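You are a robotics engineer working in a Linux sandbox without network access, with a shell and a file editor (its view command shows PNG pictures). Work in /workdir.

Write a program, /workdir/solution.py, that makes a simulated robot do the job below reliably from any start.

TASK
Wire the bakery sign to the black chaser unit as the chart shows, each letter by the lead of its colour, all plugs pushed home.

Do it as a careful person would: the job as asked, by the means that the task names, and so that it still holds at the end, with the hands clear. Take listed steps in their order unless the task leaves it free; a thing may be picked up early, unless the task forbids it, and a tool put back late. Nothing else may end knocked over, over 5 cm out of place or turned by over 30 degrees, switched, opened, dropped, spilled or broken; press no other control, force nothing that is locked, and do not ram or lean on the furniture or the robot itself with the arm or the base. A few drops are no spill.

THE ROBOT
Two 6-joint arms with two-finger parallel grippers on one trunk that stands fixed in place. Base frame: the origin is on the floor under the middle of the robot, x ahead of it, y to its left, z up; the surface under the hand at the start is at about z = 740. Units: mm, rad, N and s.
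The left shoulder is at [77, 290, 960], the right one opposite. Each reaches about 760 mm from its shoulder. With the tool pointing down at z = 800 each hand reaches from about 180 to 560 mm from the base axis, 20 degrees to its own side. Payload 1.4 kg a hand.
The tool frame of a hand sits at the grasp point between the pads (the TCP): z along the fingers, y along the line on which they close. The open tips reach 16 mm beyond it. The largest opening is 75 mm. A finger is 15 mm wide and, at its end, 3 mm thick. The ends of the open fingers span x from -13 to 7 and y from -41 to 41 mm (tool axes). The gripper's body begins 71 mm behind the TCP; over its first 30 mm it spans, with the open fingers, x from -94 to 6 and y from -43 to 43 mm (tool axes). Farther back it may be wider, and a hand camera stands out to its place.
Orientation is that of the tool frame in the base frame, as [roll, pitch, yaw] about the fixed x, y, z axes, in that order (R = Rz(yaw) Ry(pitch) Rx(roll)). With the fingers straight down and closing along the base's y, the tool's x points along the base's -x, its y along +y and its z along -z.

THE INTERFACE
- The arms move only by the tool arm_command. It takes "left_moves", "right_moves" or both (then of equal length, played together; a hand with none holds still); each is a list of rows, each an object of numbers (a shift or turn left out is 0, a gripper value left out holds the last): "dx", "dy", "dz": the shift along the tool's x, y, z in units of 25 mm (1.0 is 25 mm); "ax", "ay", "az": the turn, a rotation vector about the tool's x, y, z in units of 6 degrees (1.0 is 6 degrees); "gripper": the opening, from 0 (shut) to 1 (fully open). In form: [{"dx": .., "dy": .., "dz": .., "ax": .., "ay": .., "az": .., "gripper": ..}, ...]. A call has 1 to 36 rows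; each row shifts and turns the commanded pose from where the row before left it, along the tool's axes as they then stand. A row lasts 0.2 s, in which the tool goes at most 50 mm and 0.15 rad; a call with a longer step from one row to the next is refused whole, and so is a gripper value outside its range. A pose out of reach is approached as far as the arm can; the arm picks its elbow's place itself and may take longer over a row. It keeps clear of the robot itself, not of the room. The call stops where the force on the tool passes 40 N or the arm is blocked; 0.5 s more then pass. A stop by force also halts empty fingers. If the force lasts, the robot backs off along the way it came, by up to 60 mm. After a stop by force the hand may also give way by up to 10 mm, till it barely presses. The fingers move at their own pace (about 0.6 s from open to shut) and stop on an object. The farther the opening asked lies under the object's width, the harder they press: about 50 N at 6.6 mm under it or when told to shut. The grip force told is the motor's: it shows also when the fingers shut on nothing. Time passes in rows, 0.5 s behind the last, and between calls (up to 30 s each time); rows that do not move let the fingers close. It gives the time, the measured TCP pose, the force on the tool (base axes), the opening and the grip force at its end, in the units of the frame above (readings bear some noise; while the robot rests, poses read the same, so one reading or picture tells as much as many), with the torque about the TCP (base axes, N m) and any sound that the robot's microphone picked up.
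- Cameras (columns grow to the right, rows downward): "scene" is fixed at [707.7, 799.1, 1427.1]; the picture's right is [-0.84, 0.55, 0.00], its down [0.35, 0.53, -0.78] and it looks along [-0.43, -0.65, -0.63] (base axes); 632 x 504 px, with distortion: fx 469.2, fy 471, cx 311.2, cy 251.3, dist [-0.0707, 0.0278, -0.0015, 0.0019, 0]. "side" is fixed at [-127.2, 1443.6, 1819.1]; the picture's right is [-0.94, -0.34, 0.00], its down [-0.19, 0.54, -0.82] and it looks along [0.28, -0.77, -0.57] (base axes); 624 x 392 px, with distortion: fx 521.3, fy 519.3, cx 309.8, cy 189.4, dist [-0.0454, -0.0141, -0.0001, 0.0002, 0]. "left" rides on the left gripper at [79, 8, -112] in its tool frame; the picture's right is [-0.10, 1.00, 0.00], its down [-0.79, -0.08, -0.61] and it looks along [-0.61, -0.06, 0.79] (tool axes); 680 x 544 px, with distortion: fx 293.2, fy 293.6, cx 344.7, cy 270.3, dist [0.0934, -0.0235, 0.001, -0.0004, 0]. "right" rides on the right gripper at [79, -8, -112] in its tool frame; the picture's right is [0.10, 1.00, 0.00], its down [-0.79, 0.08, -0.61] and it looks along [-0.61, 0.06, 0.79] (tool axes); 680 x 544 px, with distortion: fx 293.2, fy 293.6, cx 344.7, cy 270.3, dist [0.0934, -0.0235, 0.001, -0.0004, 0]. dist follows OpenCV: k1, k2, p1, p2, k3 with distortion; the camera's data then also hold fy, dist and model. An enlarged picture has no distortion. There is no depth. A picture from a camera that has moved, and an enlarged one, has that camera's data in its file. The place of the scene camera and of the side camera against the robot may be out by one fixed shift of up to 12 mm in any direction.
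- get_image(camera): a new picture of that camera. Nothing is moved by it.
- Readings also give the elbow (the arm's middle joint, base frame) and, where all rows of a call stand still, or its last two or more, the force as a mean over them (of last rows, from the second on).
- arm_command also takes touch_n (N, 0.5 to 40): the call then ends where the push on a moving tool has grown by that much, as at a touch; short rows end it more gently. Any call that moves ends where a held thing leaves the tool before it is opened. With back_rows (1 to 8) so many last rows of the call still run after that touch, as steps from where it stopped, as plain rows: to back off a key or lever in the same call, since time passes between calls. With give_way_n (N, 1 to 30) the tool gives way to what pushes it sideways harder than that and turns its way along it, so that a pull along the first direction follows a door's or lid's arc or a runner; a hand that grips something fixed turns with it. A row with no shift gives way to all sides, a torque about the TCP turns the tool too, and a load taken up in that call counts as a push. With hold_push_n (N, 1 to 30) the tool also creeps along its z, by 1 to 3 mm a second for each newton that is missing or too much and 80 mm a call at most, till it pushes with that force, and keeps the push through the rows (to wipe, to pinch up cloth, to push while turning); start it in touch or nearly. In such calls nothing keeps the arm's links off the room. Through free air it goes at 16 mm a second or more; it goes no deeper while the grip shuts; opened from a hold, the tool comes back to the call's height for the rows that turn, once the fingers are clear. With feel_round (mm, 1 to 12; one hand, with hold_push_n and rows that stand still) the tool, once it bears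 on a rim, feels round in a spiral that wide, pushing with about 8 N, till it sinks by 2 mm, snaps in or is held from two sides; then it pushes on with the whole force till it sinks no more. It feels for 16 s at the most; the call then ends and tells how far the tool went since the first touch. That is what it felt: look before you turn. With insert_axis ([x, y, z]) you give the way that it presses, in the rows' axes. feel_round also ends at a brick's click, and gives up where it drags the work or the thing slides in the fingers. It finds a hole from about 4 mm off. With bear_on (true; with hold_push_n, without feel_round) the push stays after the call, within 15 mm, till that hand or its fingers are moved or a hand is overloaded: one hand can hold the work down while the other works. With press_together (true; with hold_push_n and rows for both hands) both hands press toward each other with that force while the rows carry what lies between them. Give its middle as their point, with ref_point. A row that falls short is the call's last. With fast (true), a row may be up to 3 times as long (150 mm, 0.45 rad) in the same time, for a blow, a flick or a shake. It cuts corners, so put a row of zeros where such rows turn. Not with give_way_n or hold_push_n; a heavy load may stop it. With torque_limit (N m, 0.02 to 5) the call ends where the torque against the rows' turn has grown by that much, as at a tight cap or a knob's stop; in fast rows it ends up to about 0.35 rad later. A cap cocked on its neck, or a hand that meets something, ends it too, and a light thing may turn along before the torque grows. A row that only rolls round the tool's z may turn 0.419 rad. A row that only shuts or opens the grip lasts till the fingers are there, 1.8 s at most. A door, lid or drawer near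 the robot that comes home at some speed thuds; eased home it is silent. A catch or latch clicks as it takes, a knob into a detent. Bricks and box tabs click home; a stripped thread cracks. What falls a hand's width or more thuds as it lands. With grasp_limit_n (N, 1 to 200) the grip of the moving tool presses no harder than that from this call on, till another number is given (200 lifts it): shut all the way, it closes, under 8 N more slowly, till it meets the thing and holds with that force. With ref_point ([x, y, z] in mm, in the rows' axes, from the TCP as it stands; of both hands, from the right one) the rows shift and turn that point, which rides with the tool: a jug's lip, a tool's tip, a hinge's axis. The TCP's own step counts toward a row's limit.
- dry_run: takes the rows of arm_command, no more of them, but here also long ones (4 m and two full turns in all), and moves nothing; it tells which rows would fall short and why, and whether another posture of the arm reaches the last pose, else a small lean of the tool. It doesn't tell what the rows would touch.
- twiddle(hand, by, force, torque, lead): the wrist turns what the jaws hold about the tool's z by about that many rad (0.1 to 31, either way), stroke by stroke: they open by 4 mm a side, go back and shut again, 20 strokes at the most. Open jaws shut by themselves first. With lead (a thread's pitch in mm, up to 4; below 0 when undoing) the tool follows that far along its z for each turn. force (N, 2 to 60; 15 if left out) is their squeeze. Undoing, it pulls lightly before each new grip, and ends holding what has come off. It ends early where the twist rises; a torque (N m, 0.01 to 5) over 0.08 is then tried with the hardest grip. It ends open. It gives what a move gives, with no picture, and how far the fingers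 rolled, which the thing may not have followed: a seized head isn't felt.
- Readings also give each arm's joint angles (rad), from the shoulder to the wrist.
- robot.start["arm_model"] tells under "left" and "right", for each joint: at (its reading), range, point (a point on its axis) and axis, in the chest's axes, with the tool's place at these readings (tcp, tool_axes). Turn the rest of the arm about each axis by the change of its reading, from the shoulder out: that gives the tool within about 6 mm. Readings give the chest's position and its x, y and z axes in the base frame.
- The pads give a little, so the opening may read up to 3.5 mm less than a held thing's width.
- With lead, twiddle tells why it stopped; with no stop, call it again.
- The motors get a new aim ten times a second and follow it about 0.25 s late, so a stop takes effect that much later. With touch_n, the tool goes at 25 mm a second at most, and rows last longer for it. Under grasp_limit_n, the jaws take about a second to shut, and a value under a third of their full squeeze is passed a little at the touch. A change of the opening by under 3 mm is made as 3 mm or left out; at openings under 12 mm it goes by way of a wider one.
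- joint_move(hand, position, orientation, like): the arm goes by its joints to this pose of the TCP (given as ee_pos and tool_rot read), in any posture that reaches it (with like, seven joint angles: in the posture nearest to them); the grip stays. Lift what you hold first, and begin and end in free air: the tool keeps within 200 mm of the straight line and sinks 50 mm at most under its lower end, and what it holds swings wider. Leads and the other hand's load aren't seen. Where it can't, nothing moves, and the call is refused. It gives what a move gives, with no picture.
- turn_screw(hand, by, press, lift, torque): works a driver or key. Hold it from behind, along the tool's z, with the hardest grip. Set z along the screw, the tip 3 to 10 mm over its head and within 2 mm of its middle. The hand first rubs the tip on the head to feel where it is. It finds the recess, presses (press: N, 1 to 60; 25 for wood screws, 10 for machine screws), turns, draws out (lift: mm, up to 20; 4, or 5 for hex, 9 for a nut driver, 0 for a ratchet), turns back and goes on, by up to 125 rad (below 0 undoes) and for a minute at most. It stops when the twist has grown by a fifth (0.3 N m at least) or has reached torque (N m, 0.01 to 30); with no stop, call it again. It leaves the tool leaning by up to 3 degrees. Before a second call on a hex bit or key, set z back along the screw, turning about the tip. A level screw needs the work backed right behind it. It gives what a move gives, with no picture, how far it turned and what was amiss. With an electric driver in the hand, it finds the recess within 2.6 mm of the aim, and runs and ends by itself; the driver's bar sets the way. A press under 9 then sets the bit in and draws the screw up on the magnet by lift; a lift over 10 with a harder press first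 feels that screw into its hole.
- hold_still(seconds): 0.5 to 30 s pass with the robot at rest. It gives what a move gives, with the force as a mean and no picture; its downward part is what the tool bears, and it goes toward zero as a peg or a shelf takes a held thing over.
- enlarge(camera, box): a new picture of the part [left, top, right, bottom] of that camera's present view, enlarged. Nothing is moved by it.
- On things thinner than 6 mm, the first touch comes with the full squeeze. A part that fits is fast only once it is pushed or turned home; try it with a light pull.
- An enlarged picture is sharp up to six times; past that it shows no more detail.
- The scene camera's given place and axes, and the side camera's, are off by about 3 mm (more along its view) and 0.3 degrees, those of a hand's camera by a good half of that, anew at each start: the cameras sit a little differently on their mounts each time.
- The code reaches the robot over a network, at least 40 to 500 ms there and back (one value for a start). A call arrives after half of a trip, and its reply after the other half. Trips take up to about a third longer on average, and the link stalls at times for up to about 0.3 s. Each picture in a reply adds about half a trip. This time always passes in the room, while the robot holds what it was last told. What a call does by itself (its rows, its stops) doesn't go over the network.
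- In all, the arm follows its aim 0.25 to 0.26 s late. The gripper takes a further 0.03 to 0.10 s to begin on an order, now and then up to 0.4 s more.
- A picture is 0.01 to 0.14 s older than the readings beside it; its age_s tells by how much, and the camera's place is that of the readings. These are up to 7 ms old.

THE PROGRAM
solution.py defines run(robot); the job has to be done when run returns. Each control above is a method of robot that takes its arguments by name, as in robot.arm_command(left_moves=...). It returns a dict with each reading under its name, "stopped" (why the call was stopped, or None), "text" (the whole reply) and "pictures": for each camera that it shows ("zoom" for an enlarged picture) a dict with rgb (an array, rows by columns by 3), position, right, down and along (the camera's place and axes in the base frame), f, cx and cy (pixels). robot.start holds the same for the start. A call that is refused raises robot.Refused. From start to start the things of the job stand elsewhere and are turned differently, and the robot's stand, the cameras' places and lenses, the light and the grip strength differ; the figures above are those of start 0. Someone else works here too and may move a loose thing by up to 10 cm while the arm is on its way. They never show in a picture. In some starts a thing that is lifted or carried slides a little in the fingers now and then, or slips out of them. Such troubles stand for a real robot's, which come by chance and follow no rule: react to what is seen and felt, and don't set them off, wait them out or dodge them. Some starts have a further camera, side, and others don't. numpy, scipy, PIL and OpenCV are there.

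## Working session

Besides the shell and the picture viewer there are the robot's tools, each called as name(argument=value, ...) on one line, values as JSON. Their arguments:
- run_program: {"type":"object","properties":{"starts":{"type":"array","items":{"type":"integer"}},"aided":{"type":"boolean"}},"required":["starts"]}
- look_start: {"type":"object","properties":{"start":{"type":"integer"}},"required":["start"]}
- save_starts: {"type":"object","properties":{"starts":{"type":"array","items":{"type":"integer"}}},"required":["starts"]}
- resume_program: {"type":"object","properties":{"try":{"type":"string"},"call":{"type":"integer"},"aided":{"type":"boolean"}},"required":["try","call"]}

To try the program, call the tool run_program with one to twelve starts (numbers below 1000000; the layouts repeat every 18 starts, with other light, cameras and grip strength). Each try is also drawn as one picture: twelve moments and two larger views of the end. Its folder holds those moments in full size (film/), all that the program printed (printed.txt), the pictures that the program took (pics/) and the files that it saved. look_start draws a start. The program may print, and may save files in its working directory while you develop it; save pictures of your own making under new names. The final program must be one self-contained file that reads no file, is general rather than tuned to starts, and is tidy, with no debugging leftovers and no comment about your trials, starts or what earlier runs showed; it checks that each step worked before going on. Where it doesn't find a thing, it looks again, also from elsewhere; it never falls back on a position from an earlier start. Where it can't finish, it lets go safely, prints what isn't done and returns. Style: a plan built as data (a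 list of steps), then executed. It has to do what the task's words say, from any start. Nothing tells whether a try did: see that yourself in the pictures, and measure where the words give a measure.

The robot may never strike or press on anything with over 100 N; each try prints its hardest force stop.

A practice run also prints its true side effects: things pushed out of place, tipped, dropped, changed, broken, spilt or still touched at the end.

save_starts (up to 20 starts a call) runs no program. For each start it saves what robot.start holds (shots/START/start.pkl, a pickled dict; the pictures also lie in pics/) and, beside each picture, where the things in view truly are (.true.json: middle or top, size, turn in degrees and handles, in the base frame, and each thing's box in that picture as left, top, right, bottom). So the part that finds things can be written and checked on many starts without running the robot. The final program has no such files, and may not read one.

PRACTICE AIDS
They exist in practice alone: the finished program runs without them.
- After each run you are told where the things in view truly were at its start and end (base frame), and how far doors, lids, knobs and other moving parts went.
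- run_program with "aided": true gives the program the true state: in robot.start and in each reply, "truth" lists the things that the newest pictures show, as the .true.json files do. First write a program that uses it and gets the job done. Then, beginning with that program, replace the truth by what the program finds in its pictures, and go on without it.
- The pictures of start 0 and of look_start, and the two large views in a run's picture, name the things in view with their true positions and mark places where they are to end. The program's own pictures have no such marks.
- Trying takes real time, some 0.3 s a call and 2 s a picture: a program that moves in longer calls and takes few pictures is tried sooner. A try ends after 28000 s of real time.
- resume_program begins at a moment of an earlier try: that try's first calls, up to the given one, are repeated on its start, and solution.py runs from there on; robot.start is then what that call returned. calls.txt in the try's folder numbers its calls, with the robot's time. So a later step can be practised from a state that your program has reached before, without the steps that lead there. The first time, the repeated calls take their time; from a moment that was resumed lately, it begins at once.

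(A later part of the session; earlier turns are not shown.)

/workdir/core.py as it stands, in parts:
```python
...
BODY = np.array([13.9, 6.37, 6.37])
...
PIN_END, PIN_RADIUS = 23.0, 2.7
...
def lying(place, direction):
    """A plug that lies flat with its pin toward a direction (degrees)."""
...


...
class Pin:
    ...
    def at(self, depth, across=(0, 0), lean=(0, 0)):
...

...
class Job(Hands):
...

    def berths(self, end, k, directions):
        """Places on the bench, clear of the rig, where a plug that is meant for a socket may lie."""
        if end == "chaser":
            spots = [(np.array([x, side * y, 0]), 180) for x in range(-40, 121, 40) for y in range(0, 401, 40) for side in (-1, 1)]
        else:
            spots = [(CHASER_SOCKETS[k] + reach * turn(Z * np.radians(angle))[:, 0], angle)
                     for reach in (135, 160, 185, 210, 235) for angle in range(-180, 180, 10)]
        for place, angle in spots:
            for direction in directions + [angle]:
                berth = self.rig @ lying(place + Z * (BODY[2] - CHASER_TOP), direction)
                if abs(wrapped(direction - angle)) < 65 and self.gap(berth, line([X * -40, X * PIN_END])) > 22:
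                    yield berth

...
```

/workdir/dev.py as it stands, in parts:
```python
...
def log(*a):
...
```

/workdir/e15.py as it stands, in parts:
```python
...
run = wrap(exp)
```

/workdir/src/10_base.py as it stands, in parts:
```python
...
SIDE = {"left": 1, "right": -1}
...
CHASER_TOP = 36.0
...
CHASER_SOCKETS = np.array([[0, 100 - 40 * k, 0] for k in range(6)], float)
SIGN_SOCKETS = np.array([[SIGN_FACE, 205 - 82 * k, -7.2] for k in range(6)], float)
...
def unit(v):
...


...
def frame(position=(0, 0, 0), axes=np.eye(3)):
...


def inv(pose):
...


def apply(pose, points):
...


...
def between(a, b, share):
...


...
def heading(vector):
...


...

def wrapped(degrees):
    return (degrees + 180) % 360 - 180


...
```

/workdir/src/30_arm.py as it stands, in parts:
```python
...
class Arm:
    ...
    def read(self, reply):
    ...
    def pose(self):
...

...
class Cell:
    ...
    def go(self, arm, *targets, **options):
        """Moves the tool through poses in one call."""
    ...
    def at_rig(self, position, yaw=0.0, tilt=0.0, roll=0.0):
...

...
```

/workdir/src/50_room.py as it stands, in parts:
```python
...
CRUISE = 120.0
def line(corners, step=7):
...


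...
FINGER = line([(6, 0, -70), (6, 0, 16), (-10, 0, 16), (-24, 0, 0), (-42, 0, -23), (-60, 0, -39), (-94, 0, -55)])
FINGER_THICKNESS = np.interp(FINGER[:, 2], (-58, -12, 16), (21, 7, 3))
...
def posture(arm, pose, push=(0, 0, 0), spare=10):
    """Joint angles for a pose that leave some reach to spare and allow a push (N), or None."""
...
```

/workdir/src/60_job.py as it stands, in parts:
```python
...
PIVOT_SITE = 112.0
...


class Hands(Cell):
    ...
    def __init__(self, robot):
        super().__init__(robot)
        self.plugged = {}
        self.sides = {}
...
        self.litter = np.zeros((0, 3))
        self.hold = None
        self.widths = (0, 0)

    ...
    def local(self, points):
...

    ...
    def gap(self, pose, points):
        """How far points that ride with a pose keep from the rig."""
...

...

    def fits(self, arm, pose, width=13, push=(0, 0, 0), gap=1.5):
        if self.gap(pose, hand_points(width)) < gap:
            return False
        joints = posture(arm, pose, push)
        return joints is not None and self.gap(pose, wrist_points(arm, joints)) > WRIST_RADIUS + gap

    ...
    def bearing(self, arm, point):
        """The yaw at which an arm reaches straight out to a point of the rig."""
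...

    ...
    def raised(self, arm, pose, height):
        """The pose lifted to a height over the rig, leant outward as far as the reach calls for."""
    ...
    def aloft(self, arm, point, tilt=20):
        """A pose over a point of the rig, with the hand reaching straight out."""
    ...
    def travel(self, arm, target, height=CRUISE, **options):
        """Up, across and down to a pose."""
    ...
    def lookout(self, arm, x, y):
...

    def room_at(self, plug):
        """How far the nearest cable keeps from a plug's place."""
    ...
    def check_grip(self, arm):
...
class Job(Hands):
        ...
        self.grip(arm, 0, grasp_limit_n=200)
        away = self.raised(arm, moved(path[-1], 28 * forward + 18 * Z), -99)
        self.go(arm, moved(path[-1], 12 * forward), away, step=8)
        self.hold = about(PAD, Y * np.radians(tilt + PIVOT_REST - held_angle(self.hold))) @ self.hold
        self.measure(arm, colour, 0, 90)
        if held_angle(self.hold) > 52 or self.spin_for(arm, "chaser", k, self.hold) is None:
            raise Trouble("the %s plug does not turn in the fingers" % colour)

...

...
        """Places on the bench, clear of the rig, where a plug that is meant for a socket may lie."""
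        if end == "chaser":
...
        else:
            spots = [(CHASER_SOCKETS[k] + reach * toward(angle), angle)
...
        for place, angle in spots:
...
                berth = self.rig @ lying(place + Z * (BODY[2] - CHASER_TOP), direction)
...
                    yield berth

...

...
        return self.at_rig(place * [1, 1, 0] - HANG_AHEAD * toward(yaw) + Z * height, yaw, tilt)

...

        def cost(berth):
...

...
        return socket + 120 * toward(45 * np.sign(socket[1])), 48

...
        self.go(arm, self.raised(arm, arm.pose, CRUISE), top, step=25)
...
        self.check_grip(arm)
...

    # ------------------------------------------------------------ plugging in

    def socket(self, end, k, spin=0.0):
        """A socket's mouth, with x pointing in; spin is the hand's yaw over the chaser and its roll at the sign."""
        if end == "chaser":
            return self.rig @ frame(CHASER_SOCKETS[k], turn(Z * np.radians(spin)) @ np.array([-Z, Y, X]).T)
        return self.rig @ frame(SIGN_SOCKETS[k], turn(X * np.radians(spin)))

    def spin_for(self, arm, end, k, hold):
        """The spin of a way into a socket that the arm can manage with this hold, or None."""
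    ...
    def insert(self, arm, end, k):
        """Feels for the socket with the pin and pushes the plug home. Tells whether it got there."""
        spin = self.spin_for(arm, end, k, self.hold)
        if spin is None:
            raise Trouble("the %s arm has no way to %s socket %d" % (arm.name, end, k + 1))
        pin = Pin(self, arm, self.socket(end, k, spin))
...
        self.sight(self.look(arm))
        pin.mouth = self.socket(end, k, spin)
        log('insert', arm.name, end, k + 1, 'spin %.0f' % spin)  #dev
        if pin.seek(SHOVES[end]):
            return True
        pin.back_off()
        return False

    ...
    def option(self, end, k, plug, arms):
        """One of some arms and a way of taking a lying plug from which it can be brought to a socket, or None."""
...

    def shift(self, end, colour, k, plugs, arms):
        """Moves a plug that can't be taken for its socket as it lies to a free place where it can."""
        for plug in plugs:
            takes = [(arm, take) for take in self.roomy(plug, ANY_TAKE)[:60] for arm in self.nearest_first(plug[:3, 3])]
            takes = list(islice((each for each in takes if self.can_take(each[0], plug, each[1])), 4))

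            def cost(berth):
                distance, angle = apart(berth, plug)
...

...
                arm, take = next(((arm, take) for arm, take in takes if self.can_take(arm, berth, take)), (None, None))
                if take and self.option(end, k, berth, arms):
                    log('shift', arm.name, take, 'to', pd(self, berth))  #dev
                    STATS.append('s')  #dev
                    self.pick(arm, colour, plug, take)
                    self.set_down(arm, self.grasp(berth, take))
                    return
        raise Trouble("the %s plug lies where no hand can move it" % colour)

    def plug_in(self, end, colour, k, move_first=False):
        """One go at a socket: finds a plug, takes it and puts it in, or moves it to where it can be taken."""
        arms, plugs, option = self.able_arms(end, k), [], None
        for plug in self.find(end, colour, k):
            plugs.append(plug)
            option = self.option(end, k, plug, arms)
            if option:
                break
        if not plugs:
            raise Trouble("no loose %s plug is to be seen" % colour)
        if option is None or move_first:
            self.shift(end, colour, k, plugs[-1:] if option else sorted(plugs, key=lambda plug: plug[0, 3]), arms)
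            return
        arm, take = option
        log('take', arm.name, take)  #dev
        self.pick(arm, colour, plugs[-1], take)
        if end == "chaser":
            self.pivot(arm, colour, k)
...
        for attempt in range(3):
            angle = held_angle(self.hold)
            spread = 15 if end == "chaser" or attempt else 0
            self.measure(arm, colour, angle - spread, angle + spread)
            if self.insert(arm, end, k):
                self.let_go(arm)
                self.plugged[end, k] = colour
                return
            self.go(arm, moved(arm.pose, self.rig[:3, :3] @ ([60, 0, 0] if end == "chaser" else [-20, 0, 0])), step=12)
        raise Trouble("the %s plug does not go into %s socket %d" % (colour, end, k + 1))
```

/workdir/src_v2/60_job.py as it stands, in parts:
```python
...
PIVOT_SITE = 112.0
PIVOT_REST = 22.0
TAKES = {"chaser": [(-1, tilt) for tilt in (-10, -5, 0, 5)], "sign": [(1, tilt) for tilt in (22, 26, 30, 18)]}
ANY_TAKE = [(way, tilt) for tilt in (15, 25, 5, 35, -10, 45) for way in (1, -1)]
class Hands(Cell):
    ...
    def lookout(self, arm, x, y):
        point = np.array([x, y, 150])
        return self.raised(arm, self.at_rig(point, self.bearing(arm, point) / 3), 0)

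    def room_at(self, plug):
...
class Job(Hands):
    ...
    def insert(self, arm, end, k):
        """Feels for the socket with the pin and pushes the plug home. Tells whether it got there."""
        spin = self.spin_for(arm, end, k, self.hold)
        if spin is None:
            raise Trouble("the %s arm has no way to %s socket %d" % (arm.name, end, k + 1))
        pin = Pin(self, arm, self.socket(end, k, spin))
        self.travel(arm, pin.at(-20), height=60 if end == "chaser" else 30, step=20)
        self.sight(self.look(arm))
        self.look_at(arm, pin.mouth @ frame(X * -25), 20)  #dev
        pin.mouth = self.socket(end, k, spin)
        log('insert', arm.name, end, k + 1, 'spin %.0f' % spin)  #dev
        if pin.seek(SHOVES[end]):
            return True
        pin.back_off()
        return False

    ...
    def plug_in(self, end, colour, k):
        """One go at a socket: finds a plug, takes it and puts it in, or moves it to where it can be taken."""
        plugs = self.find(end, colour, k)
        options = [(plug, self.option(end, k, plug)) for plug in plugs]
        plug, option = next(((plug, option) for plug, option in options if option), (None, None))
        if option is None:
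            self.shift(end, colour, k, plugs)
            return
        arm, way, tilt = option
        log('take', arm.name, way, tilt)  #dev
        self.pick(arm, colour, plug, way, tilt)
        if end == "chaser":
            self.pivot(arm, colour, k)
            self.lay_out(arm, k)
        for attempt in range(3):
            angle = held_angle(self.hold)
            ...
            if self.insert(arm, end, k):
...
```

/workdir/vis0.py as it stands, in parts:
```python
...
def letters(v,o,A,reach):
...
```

```bash
cd /workdir; cat runs/031_start2/log.txt runs/031_start5/log.txt | sed 's/array//g' | cut -c1-260
```

```text
  43 sides {'red': 'left', 'yellow': 'right', 'blue': 'left', 'white': 'left', 'orange': 'right'} {'red': 0.938493075269539, 'orange': 0.7028810899801755, 'yellow': 0.6183642473137566, 'green': 0.0, 'blue': 0.7651221895320043, 'white': 0.8256185062824378}
  43 [(0, 'green', 0), (1, 'red', 1), (2, 'yellow', 2), (3, 'blue', 3), (4, 'white', 4), (5, 'orange', 5)] [('chaser', 'yellow', 2), ('sign', 'yellow', 2), ('chaser', 'blue', 3), ('sign', 'blue', 3), ('chaser', 'white', 4), ('sign', 'white', 4), ('chaser', 're
  44 survey left green [] [([  59., -279.,  -30.]), ([ 366., -289.,  -30.])]
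  46 survey left green [] [([  59., -279.,  -30.]), ([ 366., -289.,  -30.])]
  48 survey left green [('0.81', 'rig [  63.2 -276.4  -29.6] h 180')] [([  59., -279.,  -30.]), ([ 366., -289.,  -30.])]
  49 close look 0.99 q 0.94 rig [  62.8 -277.8  -29.6] h 179 moved [-0.4 -1.5  0. ]
  52 close look 1.00 q 0.93 rig [  63.  -273.5  -29.6] h 179 moved [ 0.2  4.3 -0. ]
  57 shut 12.70 off [-1.1 -2.8  1.8]
  62 in hand 0.77 c [ 4.2 -0.3 13.5] g 79.7 tip [26.8 -0.2 17.7] guess c [ 3.4  0.  14.7] g 79.7
  67 pivoted [  48.6 -113.7    0.3] 12.70
  70 in hand 0.82 c [-4.8 -0.2 19.8] g 38.3 tip [ 9.5 -0.2 37.9] guess c [-2.2 -0.3 18.8] g 32.0
  71 pivoted tcp [  64.9 -114.2   28.1] yaw -0 [('rel', ([  33.3, -162.9,  -51.8]), 'rig', ([  96.8, -277.4,  -23.7]), 64, 118.0)]
  73 cruise tcp [  61.5 -118.3  100.5] yaw -1 [('rel', ([  39.4, -158.2, -124.2]), 'rig', ([  96.8, -277.4,  -23.7]), 63, 119.0)]
  75 hang 20 tcp [  16.7 -129.6  299.5] yaw 38 [('rel', ([  82.6,  -10.8, -221.2]), 'rig', ([ 89.1, -88.4,  78.3]), 3, -85.0)]
  77 hang 40 tcp [  20.4 -129.6  296.2] yaw 38 [('rel', ([  37.5,   30.1, -220.9]), 'rig', ([ 32.1, -83. ,  75.3]), 11, -77.0)]
  79 hang 55 tcp [  18.7 -131.2  291.5] yaw 37 [('rel', ([  62.9,  -41.4, -209.1]), 'rig', ([  93.8, -126.4,   82.3]), 7, -99.0)]
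  82 down 250 tcp [  19.2 -132.8  248.8] yaw 37 [('rel', ([  48.3,  -28.4, -222.5]), 'rig', ([  74.8, -126.3,   26.3]), 5, -92.0)]
  84 down 210 tcp [  21.  -130.   212.3] yaw 37 [('rel', ([  56.9,  -15.8, -224. ]), 'rig', ([  75.9, -108.3,  -11.7]), 1, -89.0)]
  86 down 180 tcp [  19.1 -130.   180.5] yaw 38 [('rel', ([  56.7,  -14.5, -196.2]), 'rig', ([  73. , -107.3,  -15.7]), 31, -86.0)]
  88 down 150 tcp [  21.4 -130.1  148.5] yaw 37 [('rel', ([  61. ,  -14.8, -169.2]), 'rig', ([  79. , -105.3,  -20.7]), 54, -82.0)]
  90 down 120 tcp [  19.2 -129.4  119.6] yaw 38 [('rel', ([  62.2,  -21.9, -143.3]), 'rig', ([  81.9, -109.3,  -23.7]), 64, -81.0)]
  92 down 90 tcp [  22.4 -131.    90.7] yaw 37 [('rel', ([  63.8,  -19.1, -118.4]), 'rig', ([  84.9, -108.3,  -27.7]), 83, -81.0)]
  95 lay 200 tcp [  20.2 -130.3  201.7] yaw 37 [('rel', ([  63. ,  -12.6, -215.4]), 'rig', ([  78. , -102.3,  -13.7]), 18, -87.0)]
  97 lay 170 tcp [ 21.2 -99.2 172.1] yaw 40 [('rel', ([  51.9,  -34.4, -190.8]), 'rig', ([ 83.1, -92.3, -18.7]), 46, -83.0)]
  99 lay 130 tcp [ 18.4 -60.3 129.4] yaw 44 [('rel', ([  29.5,  -57.1, -155.1]), 'rig', ([ 79.1, -81.3, -25.7]), 77, -114.0)]
 101 lay 90 tcp [20.   1.1 89.1] yaw 49 [('rel', ([ -21.9,  -98.2, -118.8]), 'rig', ([ 79.1, -80.3, -29.7]), 90, -40.0)]
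 103 lay 70 tcp [18.9 51.4 71.3] yaw 52 [('rel', ([ -66.6, -128.6, -100.9]), 'rig', ([ 79.1, -80.3, -29.7]), 90, 177.0)]
 105 lay 60 tcp [20.6 98.6 62.5] yaw 55 [('rel', ([-100.5, -144.8,  -92.1]), 'rig', ([ 80.2, -67.3, -29.7]), 90, -179.0)]
  43 sides {'red': 'left', 'blue': 'left', 'white': 'left', 'orange': 'right', 'yellow': 'right', 'green': 'right'} {'red': 0.9291353831103645, 'orange': 0.922346639580899, 'yellow': 0.9349958626166481, 'green': 0.9672725978556217, 'blue': 0.9423089794329425, 
  43 [(0, 'green', 0), (1, 'red', 1), (2, 'yellow', 2), (3, 'blue', 3), (4, 'white', 4), (5, 'orange', 5)] [('chaser', 'blue', 3), ('sign', 'blue', 3), ('chaser', 'yellow', 2), ('sign', 'yellow', 2), ('chaser', 'white', 4), ('sign', 'white', 4), ('chaser', 're
  44 survey right green [('0.97', 'rig [ -24.7 -346.8  -29.6] h 180'), ('0.88', 'rig [ 278.4 -347.2  -29.6] h -0')] [([ -21., -350.,  -30.]), ([ 285., -351.,  -30.])]
  46 close look 1.00 q 0.99 rig [ -22.8 -345.8  -29.7] h -179 moved [ 1.9  1.1 -0. ]
  50 shut 12.60 off [-1.2 -0.  -0. ]
  55 in hand 0.78 c [ 5.7 -0.3 11.2] g 79.7 tip [28.3 -0.3 15.3] guess c [ 3.7  0.  13. ] g 79.7
  60 pivoted [  51.2 -111.6    3.5] 12.70
  63 in hand 0.86 c [-5.2 -0.8 18.8] g 30.5 tip [ 6.5 -0.8 38.7] guess c [-1.1 -0.3 19.2] g 22.0
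  64 pivoted tcp [  71.3 -111.6   28.8] yaw 0 [('rel', ([ -10.5, -194.4,  -58.4]), 'rig', ([  61.8, -306.1,  -29.6]), 90, 129.0)]
  66 cruise tcp [  70.4 -112.8  117.9] yaw 0 [('rel', ([  31.9, -163.5, -143.5]), 'rig', ([ 102.8, -276.2,  -25.6]), 72, -126.0)]
  68 hang 20 tcp [  19.  -132.3  290.6] yaw 29 [('rel', ([  99.8,    1.4, -220.2]), 'rig', ([105.3, -82.2,  70.4]), 8, -86.0)]
  70 hang 40 tcp [  20.2 -130.6  292.7] yaw 30 [('rel', ([  33.8,   -1.2, -221.3]), 'rig', ([  50.2, -115.1,   71.4]), 9, -89.0)]
  72 hang 55 tcp [  20.  -129.7  290.9] yaw 29 [('rel', ([  64.8,  -46.2, -211.6]), 'rig', ([  99.1, -138.2,   79.4]), 7, -106.0)]
  75 down 250 tcp [  18.9 -129.3  247.9] yaw 30 [('rel', ([  62.6,  -38. , -221.5]), 'rig', ([  92.2, -131.1,   26.4]), 6, -100.0)]
  77 down 210 tcp [  20.  -127.8  213.3] yaw 30 [('rel', ([  54.3,  -16.1, -223.9]), 'rig', ([  75.2, -115.1,  -10.6]), 0, -96.0)]
  79 down 180 tcp [  20.3 -128.8  179.2] yaw 30 [('rel', ([  52.5,  -10.6, -195.8]), 'rig', ([  71.2, -112.1,  -16.6]), 38, -92.0)]
  81 down 150 tcp [  20.1 -131.4  150.6] yaw 29 [('rel', ([  59.2,  -11.1, -172.3]), 'rig', ([  77.2, -112.1,  -21.6]), 57, -90.0)]
  83 down 120 tcp [  18.7 -128.3  119.5] yaw 30 [('rel', ([  61. ,  -17. , -144.1]), 'rig', ([  80.2, -113.1,  -24.6]), 70, -89.0)]
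  85 down 90 tcp [  20.8 -132.8   89.4] yaw 30 [('rel', ([  64. ,  -13.7, -118. ]), 'rig', ([  83.2, -113.1,  -28.6]), 89, -89.0)]
  88 lay 200 tcp [  20.3 -127.2  202.6] yaw 30 [('rel', ([  64.6,  -21.8, -216.2]), 'rig', ([  87.2, -114.1,  -13.6]), 17, -94.0)]
  90 lay 170 tcp [ 19.2 -97.9 172.3] yaw 34 [('rel', ([  57.8,  -46.6, -191. ]), 'rig', ([  93.2, -104.1,  -18.6]), 46, -89.0)]
  92 lay 130 tcp [ 19.6 -59.1 129.3] yaw 39 [('rel', ([  33.6,  -70.9, -156. ]), 'rig', ([ 90.2, -93.1, -26.6]), 77, -115.0)]
  94 lay 90 tcp [16.5 -0.4 89.4] yaw 46 [('rel', ([ -15.2, -116.9, -119. ]), 'rig', ([ 89.2, -93.1, -29.6]), 90, -66.0)]
  96 lay 70 tcp [22.3 49.5 70.5] yaw 49 [('rel', ([ -64.7, -143.7, -100.2]), 'rig', ([ 89.2, -93.1, -29.6]), 90, -176.0)]
  98 lay 60 tcp [ 18.8 100.5  60. ] yaw 54 [('rel', ([ -91.8, -156.3,  -89.7]), 'rig', ([ 90.3, -66.1, -29.6]), 90, -7.0)]
```

```bash
cd /workdir && python3 - <<'E'
import re
def sub(path, old, new):
    s=open(path).read(); assert s.count(old)==1, (path, old); open(path,'w').write(s.replace(old,new))
def cut(path, first, last, new):
    s=open(path).read(); i=s.index(first); j=s.index(last,i); open(path,'w').write(s[:i]+new+s[j:])
J='src/60_job.py'
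sub(J,'PIVOT_REST = 22.0\n','''PIVOT_REST = 24.0
# The free plug of a hanging lead is so far ahead of the hand, and meets the bench with the hand at this height.
HANG_AHEAD, HANG_HEIGHT = 57.0, 212.0
''')
sub(J,'''        self.sides = {}
''','''        self.sides = {}
        self.laid = {}
''')
sub(J,'''    def fits(self, arm''','''    def lead_gap(self, points):
        """How far points of the rig's frame keep, as seen from above, from the leads that are in at both ends."""
        ends = {colour: CHASER_SOCKETS[k] for (end, k), colour in self.plugged.items() if end == "chaser"}
        runs = [line([ends[colour], SIGN_SOCKETS[k] - 30 * X]) for (end, k), colour in self.plugged.items()
                if end == "sign" and colour in ends]
        return min((np.linalg.norm((run[:, None] - points)[..., :2], axis=2).min() for run in runs), default=99.0)

    def fits(self, arm''')
sub(J,'''        point = np.array([x, y, 150])
        return self.raised(arm, self.at_rig(point, self.bearing(arm, point) / 3), 0)
''','''        point = np.array([x, y, 185])
        return self.raised(arm, self.at_rig(point, self.bearing(arm, point) / 3, -6), 0)
''')
cut(J,'    def lay_out(self','    # ------------------------------------------------------------ plugging in','''    # ------------------------------------------------------------ laying out a lead's free end

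    def berths(self, end, k, directions=()):
        """Places on the bench, clear of the rig, where a plug that is meant for a socket may lie."""
        if end == "chaser":
            spots = [(np.array([x, y, 0]), 180) for x in range(-80, 121, 40) for y in range(-400, 401, 40)]
        else:
            spots = [(CHASER_SOCKETS[k] + reach * bearing_of(angle), angle)
                     for reach in (125, 145, 165, 190, 215) for angle in range(-180, 180, 10)]
        for place, angle in spots:
            for direction in (angle, *directions):
                berth = self.rig @ lying(place + Z * (BODY[2] - CHASER_TOP), direction)
                if abs(wrapped(direction - angle)) < 65 and self.gap(berth, SPINE) > 22:
                    yield berth

    def crowding(self, berth):
        """A cost for how near a lying plug is to the rig and to the leads that are in."""
        return -min(self.gap(berth, SPINE), 50) - min(self.lead_gap(self.local(apply(berth, SPINE))), 60)

    def hanging(self, arm, place, height, tilt):
        """The hand's pose with which the free plug of a hanging lead is over a place."""
        yaw = self.bearing(arm, place)
        return self.at_rig(place * [1, 1, 0] - HANG_AHEAD * bearing_of(yaw) + Z * height, yaw, tilt)

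    def landing(self, arm, colour, k):
        """Where to lay a lead's free plug so that it can be taken for the sign, and the hand's tilt for that."""
        socket = CHASER_SOCKETS[k]
        strewn = {SIDE[name] for other, name in self.sides.items() if other != colour and other not in self.plugged.values()}

        def cost(berth):
            place = self.local(berth[:3, 3])
            reach = (place - socket) * [1, 1, 0]
            return abs(np.linalg.norm(reach) - 190) / 4 + abs(wrapped(heading(reach) - 65 * np.sign(socket[1]))) / 8 \\
                + (np.sign(place[1]) in strewn) * max(0.0, abs(place[1]) - 200) / 2 + self.crowding(berth) \\
                - min(self.lead_gap(line([socket + 0.3 * reach, place])), 35)

        for berth in sorted(self.berths("sign", k), key=cost):
            place = self.local(berth[:3, 3])
            tilt = next((tilt for tilt in (25, 35, 48)
                         if posture(arm, self.hanging(arm, place, HANG_HEIGHT + 25, tilt)) is not None), None)
            if tilt is not None and self.option("sign", self.letters[colour], berth, self.arms.values()):
                return place, tilt
        return socket + 120 * bearing_of(45 * np.sign(socket[1])), 48

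    def lay_out(self, arm, colour, k):
        """Lifts the lead till it hangs, lands its free plug, and draws it out toward the chaser's socket."""
        place, tilt = self.landing(arm, colour, k)
        log('landing', place, tilt)  #dev
        self.laid[colour] = place
        top = self.aloft(arm, np.array([40, 150 * arm.side, 300]), tilt)
        touch = self.raised(arm, self.hanging(arm, place, HANG_HEIGHT - 4, tilt), 0)
        self.go(arm, self.raised(arm, arm.pose, CRUISE), top, step=25)
        self.go(arm, self.raised(arm, touch, 290), step=16)
        self.check_grip(arm)
        mouth = self.socket("chaser", k, self.spin_for(arm, "chaser", k, self.hold))
        over = self.raised(arm, mouth @ frame(X * -PIN_END) @ inv(self.hold), 100)
        away = self.rig[:3, :3] @ unit((CHASER_SOCKETS[k] - place) * [1, 1, 0])
        sinking = [frame(touch[:3, 3] + out * away - down * Z, between(touch, over, down / 150)[:3, :3])
                   for out, down in ((40, 40), (85, 80))]
        self.go(arm, touch, *(self.raised(arm, pose, 0) for pose in sinking), over, step=12)

''')
cut(J,'''    def berths(self, end, k, directions):''','    def shift(self','')
sub(J,'''                return abs(distance - 50) / 4 + angle / 4 - min(self.room_at(berth), 25) \\
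                    - min(self.gap(berth, line([X * -40, X * PIN_END])), 45)

            directions = list(heading(self.rig[:3, :3].T @ plug[:3, 0]) + np.array([0, -25, 25]))
            for berth in sorted(self.berths(end, k, directions) if takes else [], key=cost)[:150]:
''','''                return abs(distance - 50) / 3 + angle / 3 - min(self.room_at(berth), 25) + self.crowding(berth)

            directions = heading(self.rig[:3, :3].T @ plug[:3, 0]) + np.array([0, -30, 30, -70, 70, -120, 120])
            for berth in sorted(self.berths(end, k, directions) if takes else [], key=cost)[:200]:
''')
sub(J,'''                if take and self.option(end, k, berth, arms):''','''                if take and self.option(end, k if end == "chaser" else self.letters[colour], berth, arms):''') if False else None
sub(J,'''            self.lay_out(arm, k)''','''            self.lay_out(arm, colour, k)''')
sub(J,'''        self.travel(arm, pin.at(-20), height=60 if end == "chaser" else 30, step=20)
''','''        way = line(self.local([arm.pose[:3, 3], pin.at(-20)[:3, 3]]))
        clear = self.lead_gap(way) > 30 and way[0, 0] > 0
        self.travel(arm, pin.at(-20), height=60 if end == "chaser" else 30 if clear else 150, step=20)
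''')
sub('src/10_base.py','''def wrapped(degrees):''','''def bearing_of(degrees):
    """The level unit vector at a heading."""
    return np.array([np.cos(np.radians(degrees)), np.sin(np.radians(degrees)), 0.0])


def wrapped(degrees):''')
sub('src/50_room.py','FINGER = line(','SPINE = line([X * -40, X * PIN_END])\nFINGER = line(')
E
sed -i 's/bearing_of/toward/g' src/*.py; sed -n '/one end of a lead/,$p' src/60_job.py
```

```text
    # ------------------------------------------------------------ one end of a lead

    def able_arms(self, end, k):
        return [arm for arm in self.arms.values() if end == "sign" or self.pivot_tilt(arm, k) is not None]

    def option(self, end, k, plug, arms):
        """One of some arms and a way of taking a lying plug from which it can be brought to a socket, or None."""
        takes = self.roomy(plug, TAKES[end])[:12]
        for arm in (arm for arm in self.nearest_first(plug[:3, 3]) if arm in arms):
            for take in takes:
                hold = as_held(inv(self.grasp(plug, take)) @ plug)
                if self.can_take(arm, plug, take) and (end == "chaser" or self.spin_for(arm, end, k, hold) is not None):
                    return arm, take
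        return None

    def lookouts(self, end, colour, k):
        """Where to look for a lead's loose plug, the likeliest first."""
        y = CHASER_SOCKETS[k, 1]
        if end == "chaser":
            arm = self.arms[self.sides.get(colour, "left")]
            yield arm, arm.home
            places = [(x, side * arm.side) for x, side in ((30, 230), (-20, 0), (80, 380), (0, -330), (30, -200), (-90, 150))]
        else:
            places = [(x, y + np.sign(y) * side) for x, side in ((30, 110), (-10, 220), (30, -100), (-90, 0), (60, 20))]
        for x, y in places:
            arm = self.nearest_first(apply(self.rig, [x, y, 0]))[0]
            try:
                yield arm, self.lookout(arm, x, y)
            except Trouble:
                continue

    def find(self, end, colour, k):
        """The loose plugs of a lead, as they are found."""
        found = []

        def wanted(plug):
            return all(apart(plug, other)[0] > 30 for other in found) and \
                (end == "chaser" or np.linalg.norm(self.local(plug[:3, 3]) - CHASER_SOCKETS[k]) < 320)

        for arm, pose in self.lookouts(end, colour, k):
            for plug in self.survey(arm, pose, colour, wanted):
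                found.append(plug)
                yield plug
                if len(found) == (2 if end == "chaser" else 1):
                    return

    def shift(self, end, colour, k, plugs, arms):
        """Moves a plug that can't be taken for its socket as it lies to a free place where it can."""
        for plug in plugs:
            takes = [(arm, take) for take in self.roomy(plug, ANY_TAKE)[:60] for arm in self.nearest_first(plug[:3, 3])]
            takes = list(islice((each for each in takes if self.can_take(each[0], plug, each[1])), 4))

            def cost(berth):
                distance, angle = apart(berth, plug)
                return abs(distance - 50) / 3 + angle / 3 - min(self.room_at(berth), 25) + self.crowding(berth)

            directions = heading(self.rig[:3, :3].T @ plug[:3, 0]) + np.array([0, -30, 30, -70, 70, -120, 120])
            for berth in sorted(self.berths(end, k, directions) if takes else [], key=cost)[:200]:
                arm, take = next(((arm, take) for arm, take in takes if self.can_take(arm, berth, take)), (None, None))
                if take and self.option(end, k, berth, arms):
                    log('shift', arm.name, take, 'to', pd(self, berth))  #dev
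                    STATS.append('s')  #dev
                    self.pick(arm, colour, plug, take)
                    self.set_down(arm, self.grasp(berth, take))
                    return
        raise Trouble("the %s plug lies where no hand can move it" % colour)

    def plug_in(self, end, colour, k, move_first=False):
        """One go at a socket: finds a plug, takes it and puts it in, or moves it to where it can be taken."""
        arms, plugs, option = self.able_arms(end, k), [], None
        for plug in self.find(end, colour, k):
            plugs.append(plug)
            option = self.option(end, k, plug, arms)
            if option:
                break
        if not plugs:
            raise Trouble("no loose %s plug is to be seen" % colour)
        if option is None or move_first:
            self.shift(end, colour, k, plugs[-1:] if option else sorted(plugs, key=lambda plug: plug[0, 3]), arms)
            return
        arm, take = option
        log('take', arm.name, take)  #dev
        self.pick(arm, colour, plugs[-1], take)
        if end == "chaser":
            self.pivot(arm, colour, k)
            self.lay_out(arm, colour, k)
        for attempt in range(3):
            angle = held_angle(self.hold)
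            spread = 15 if end == "chaser" or attempt else 0
            self.measure(arm, colour, angle - spread, angle + spread)
            if self.insert(arm, end, k):
                self.let_go(arm)
                self.plugged[end, k] = colour
                return
            self.go(arm, moved(arm.pose, self.rig[:3, :3] @ ([60, 0, 0] if end == "chaser" else [-20, 0, 0])), step=12)
        raise Trouble("the %s plug does not go into %s socket %d" % (colour, end, k + 1))
```

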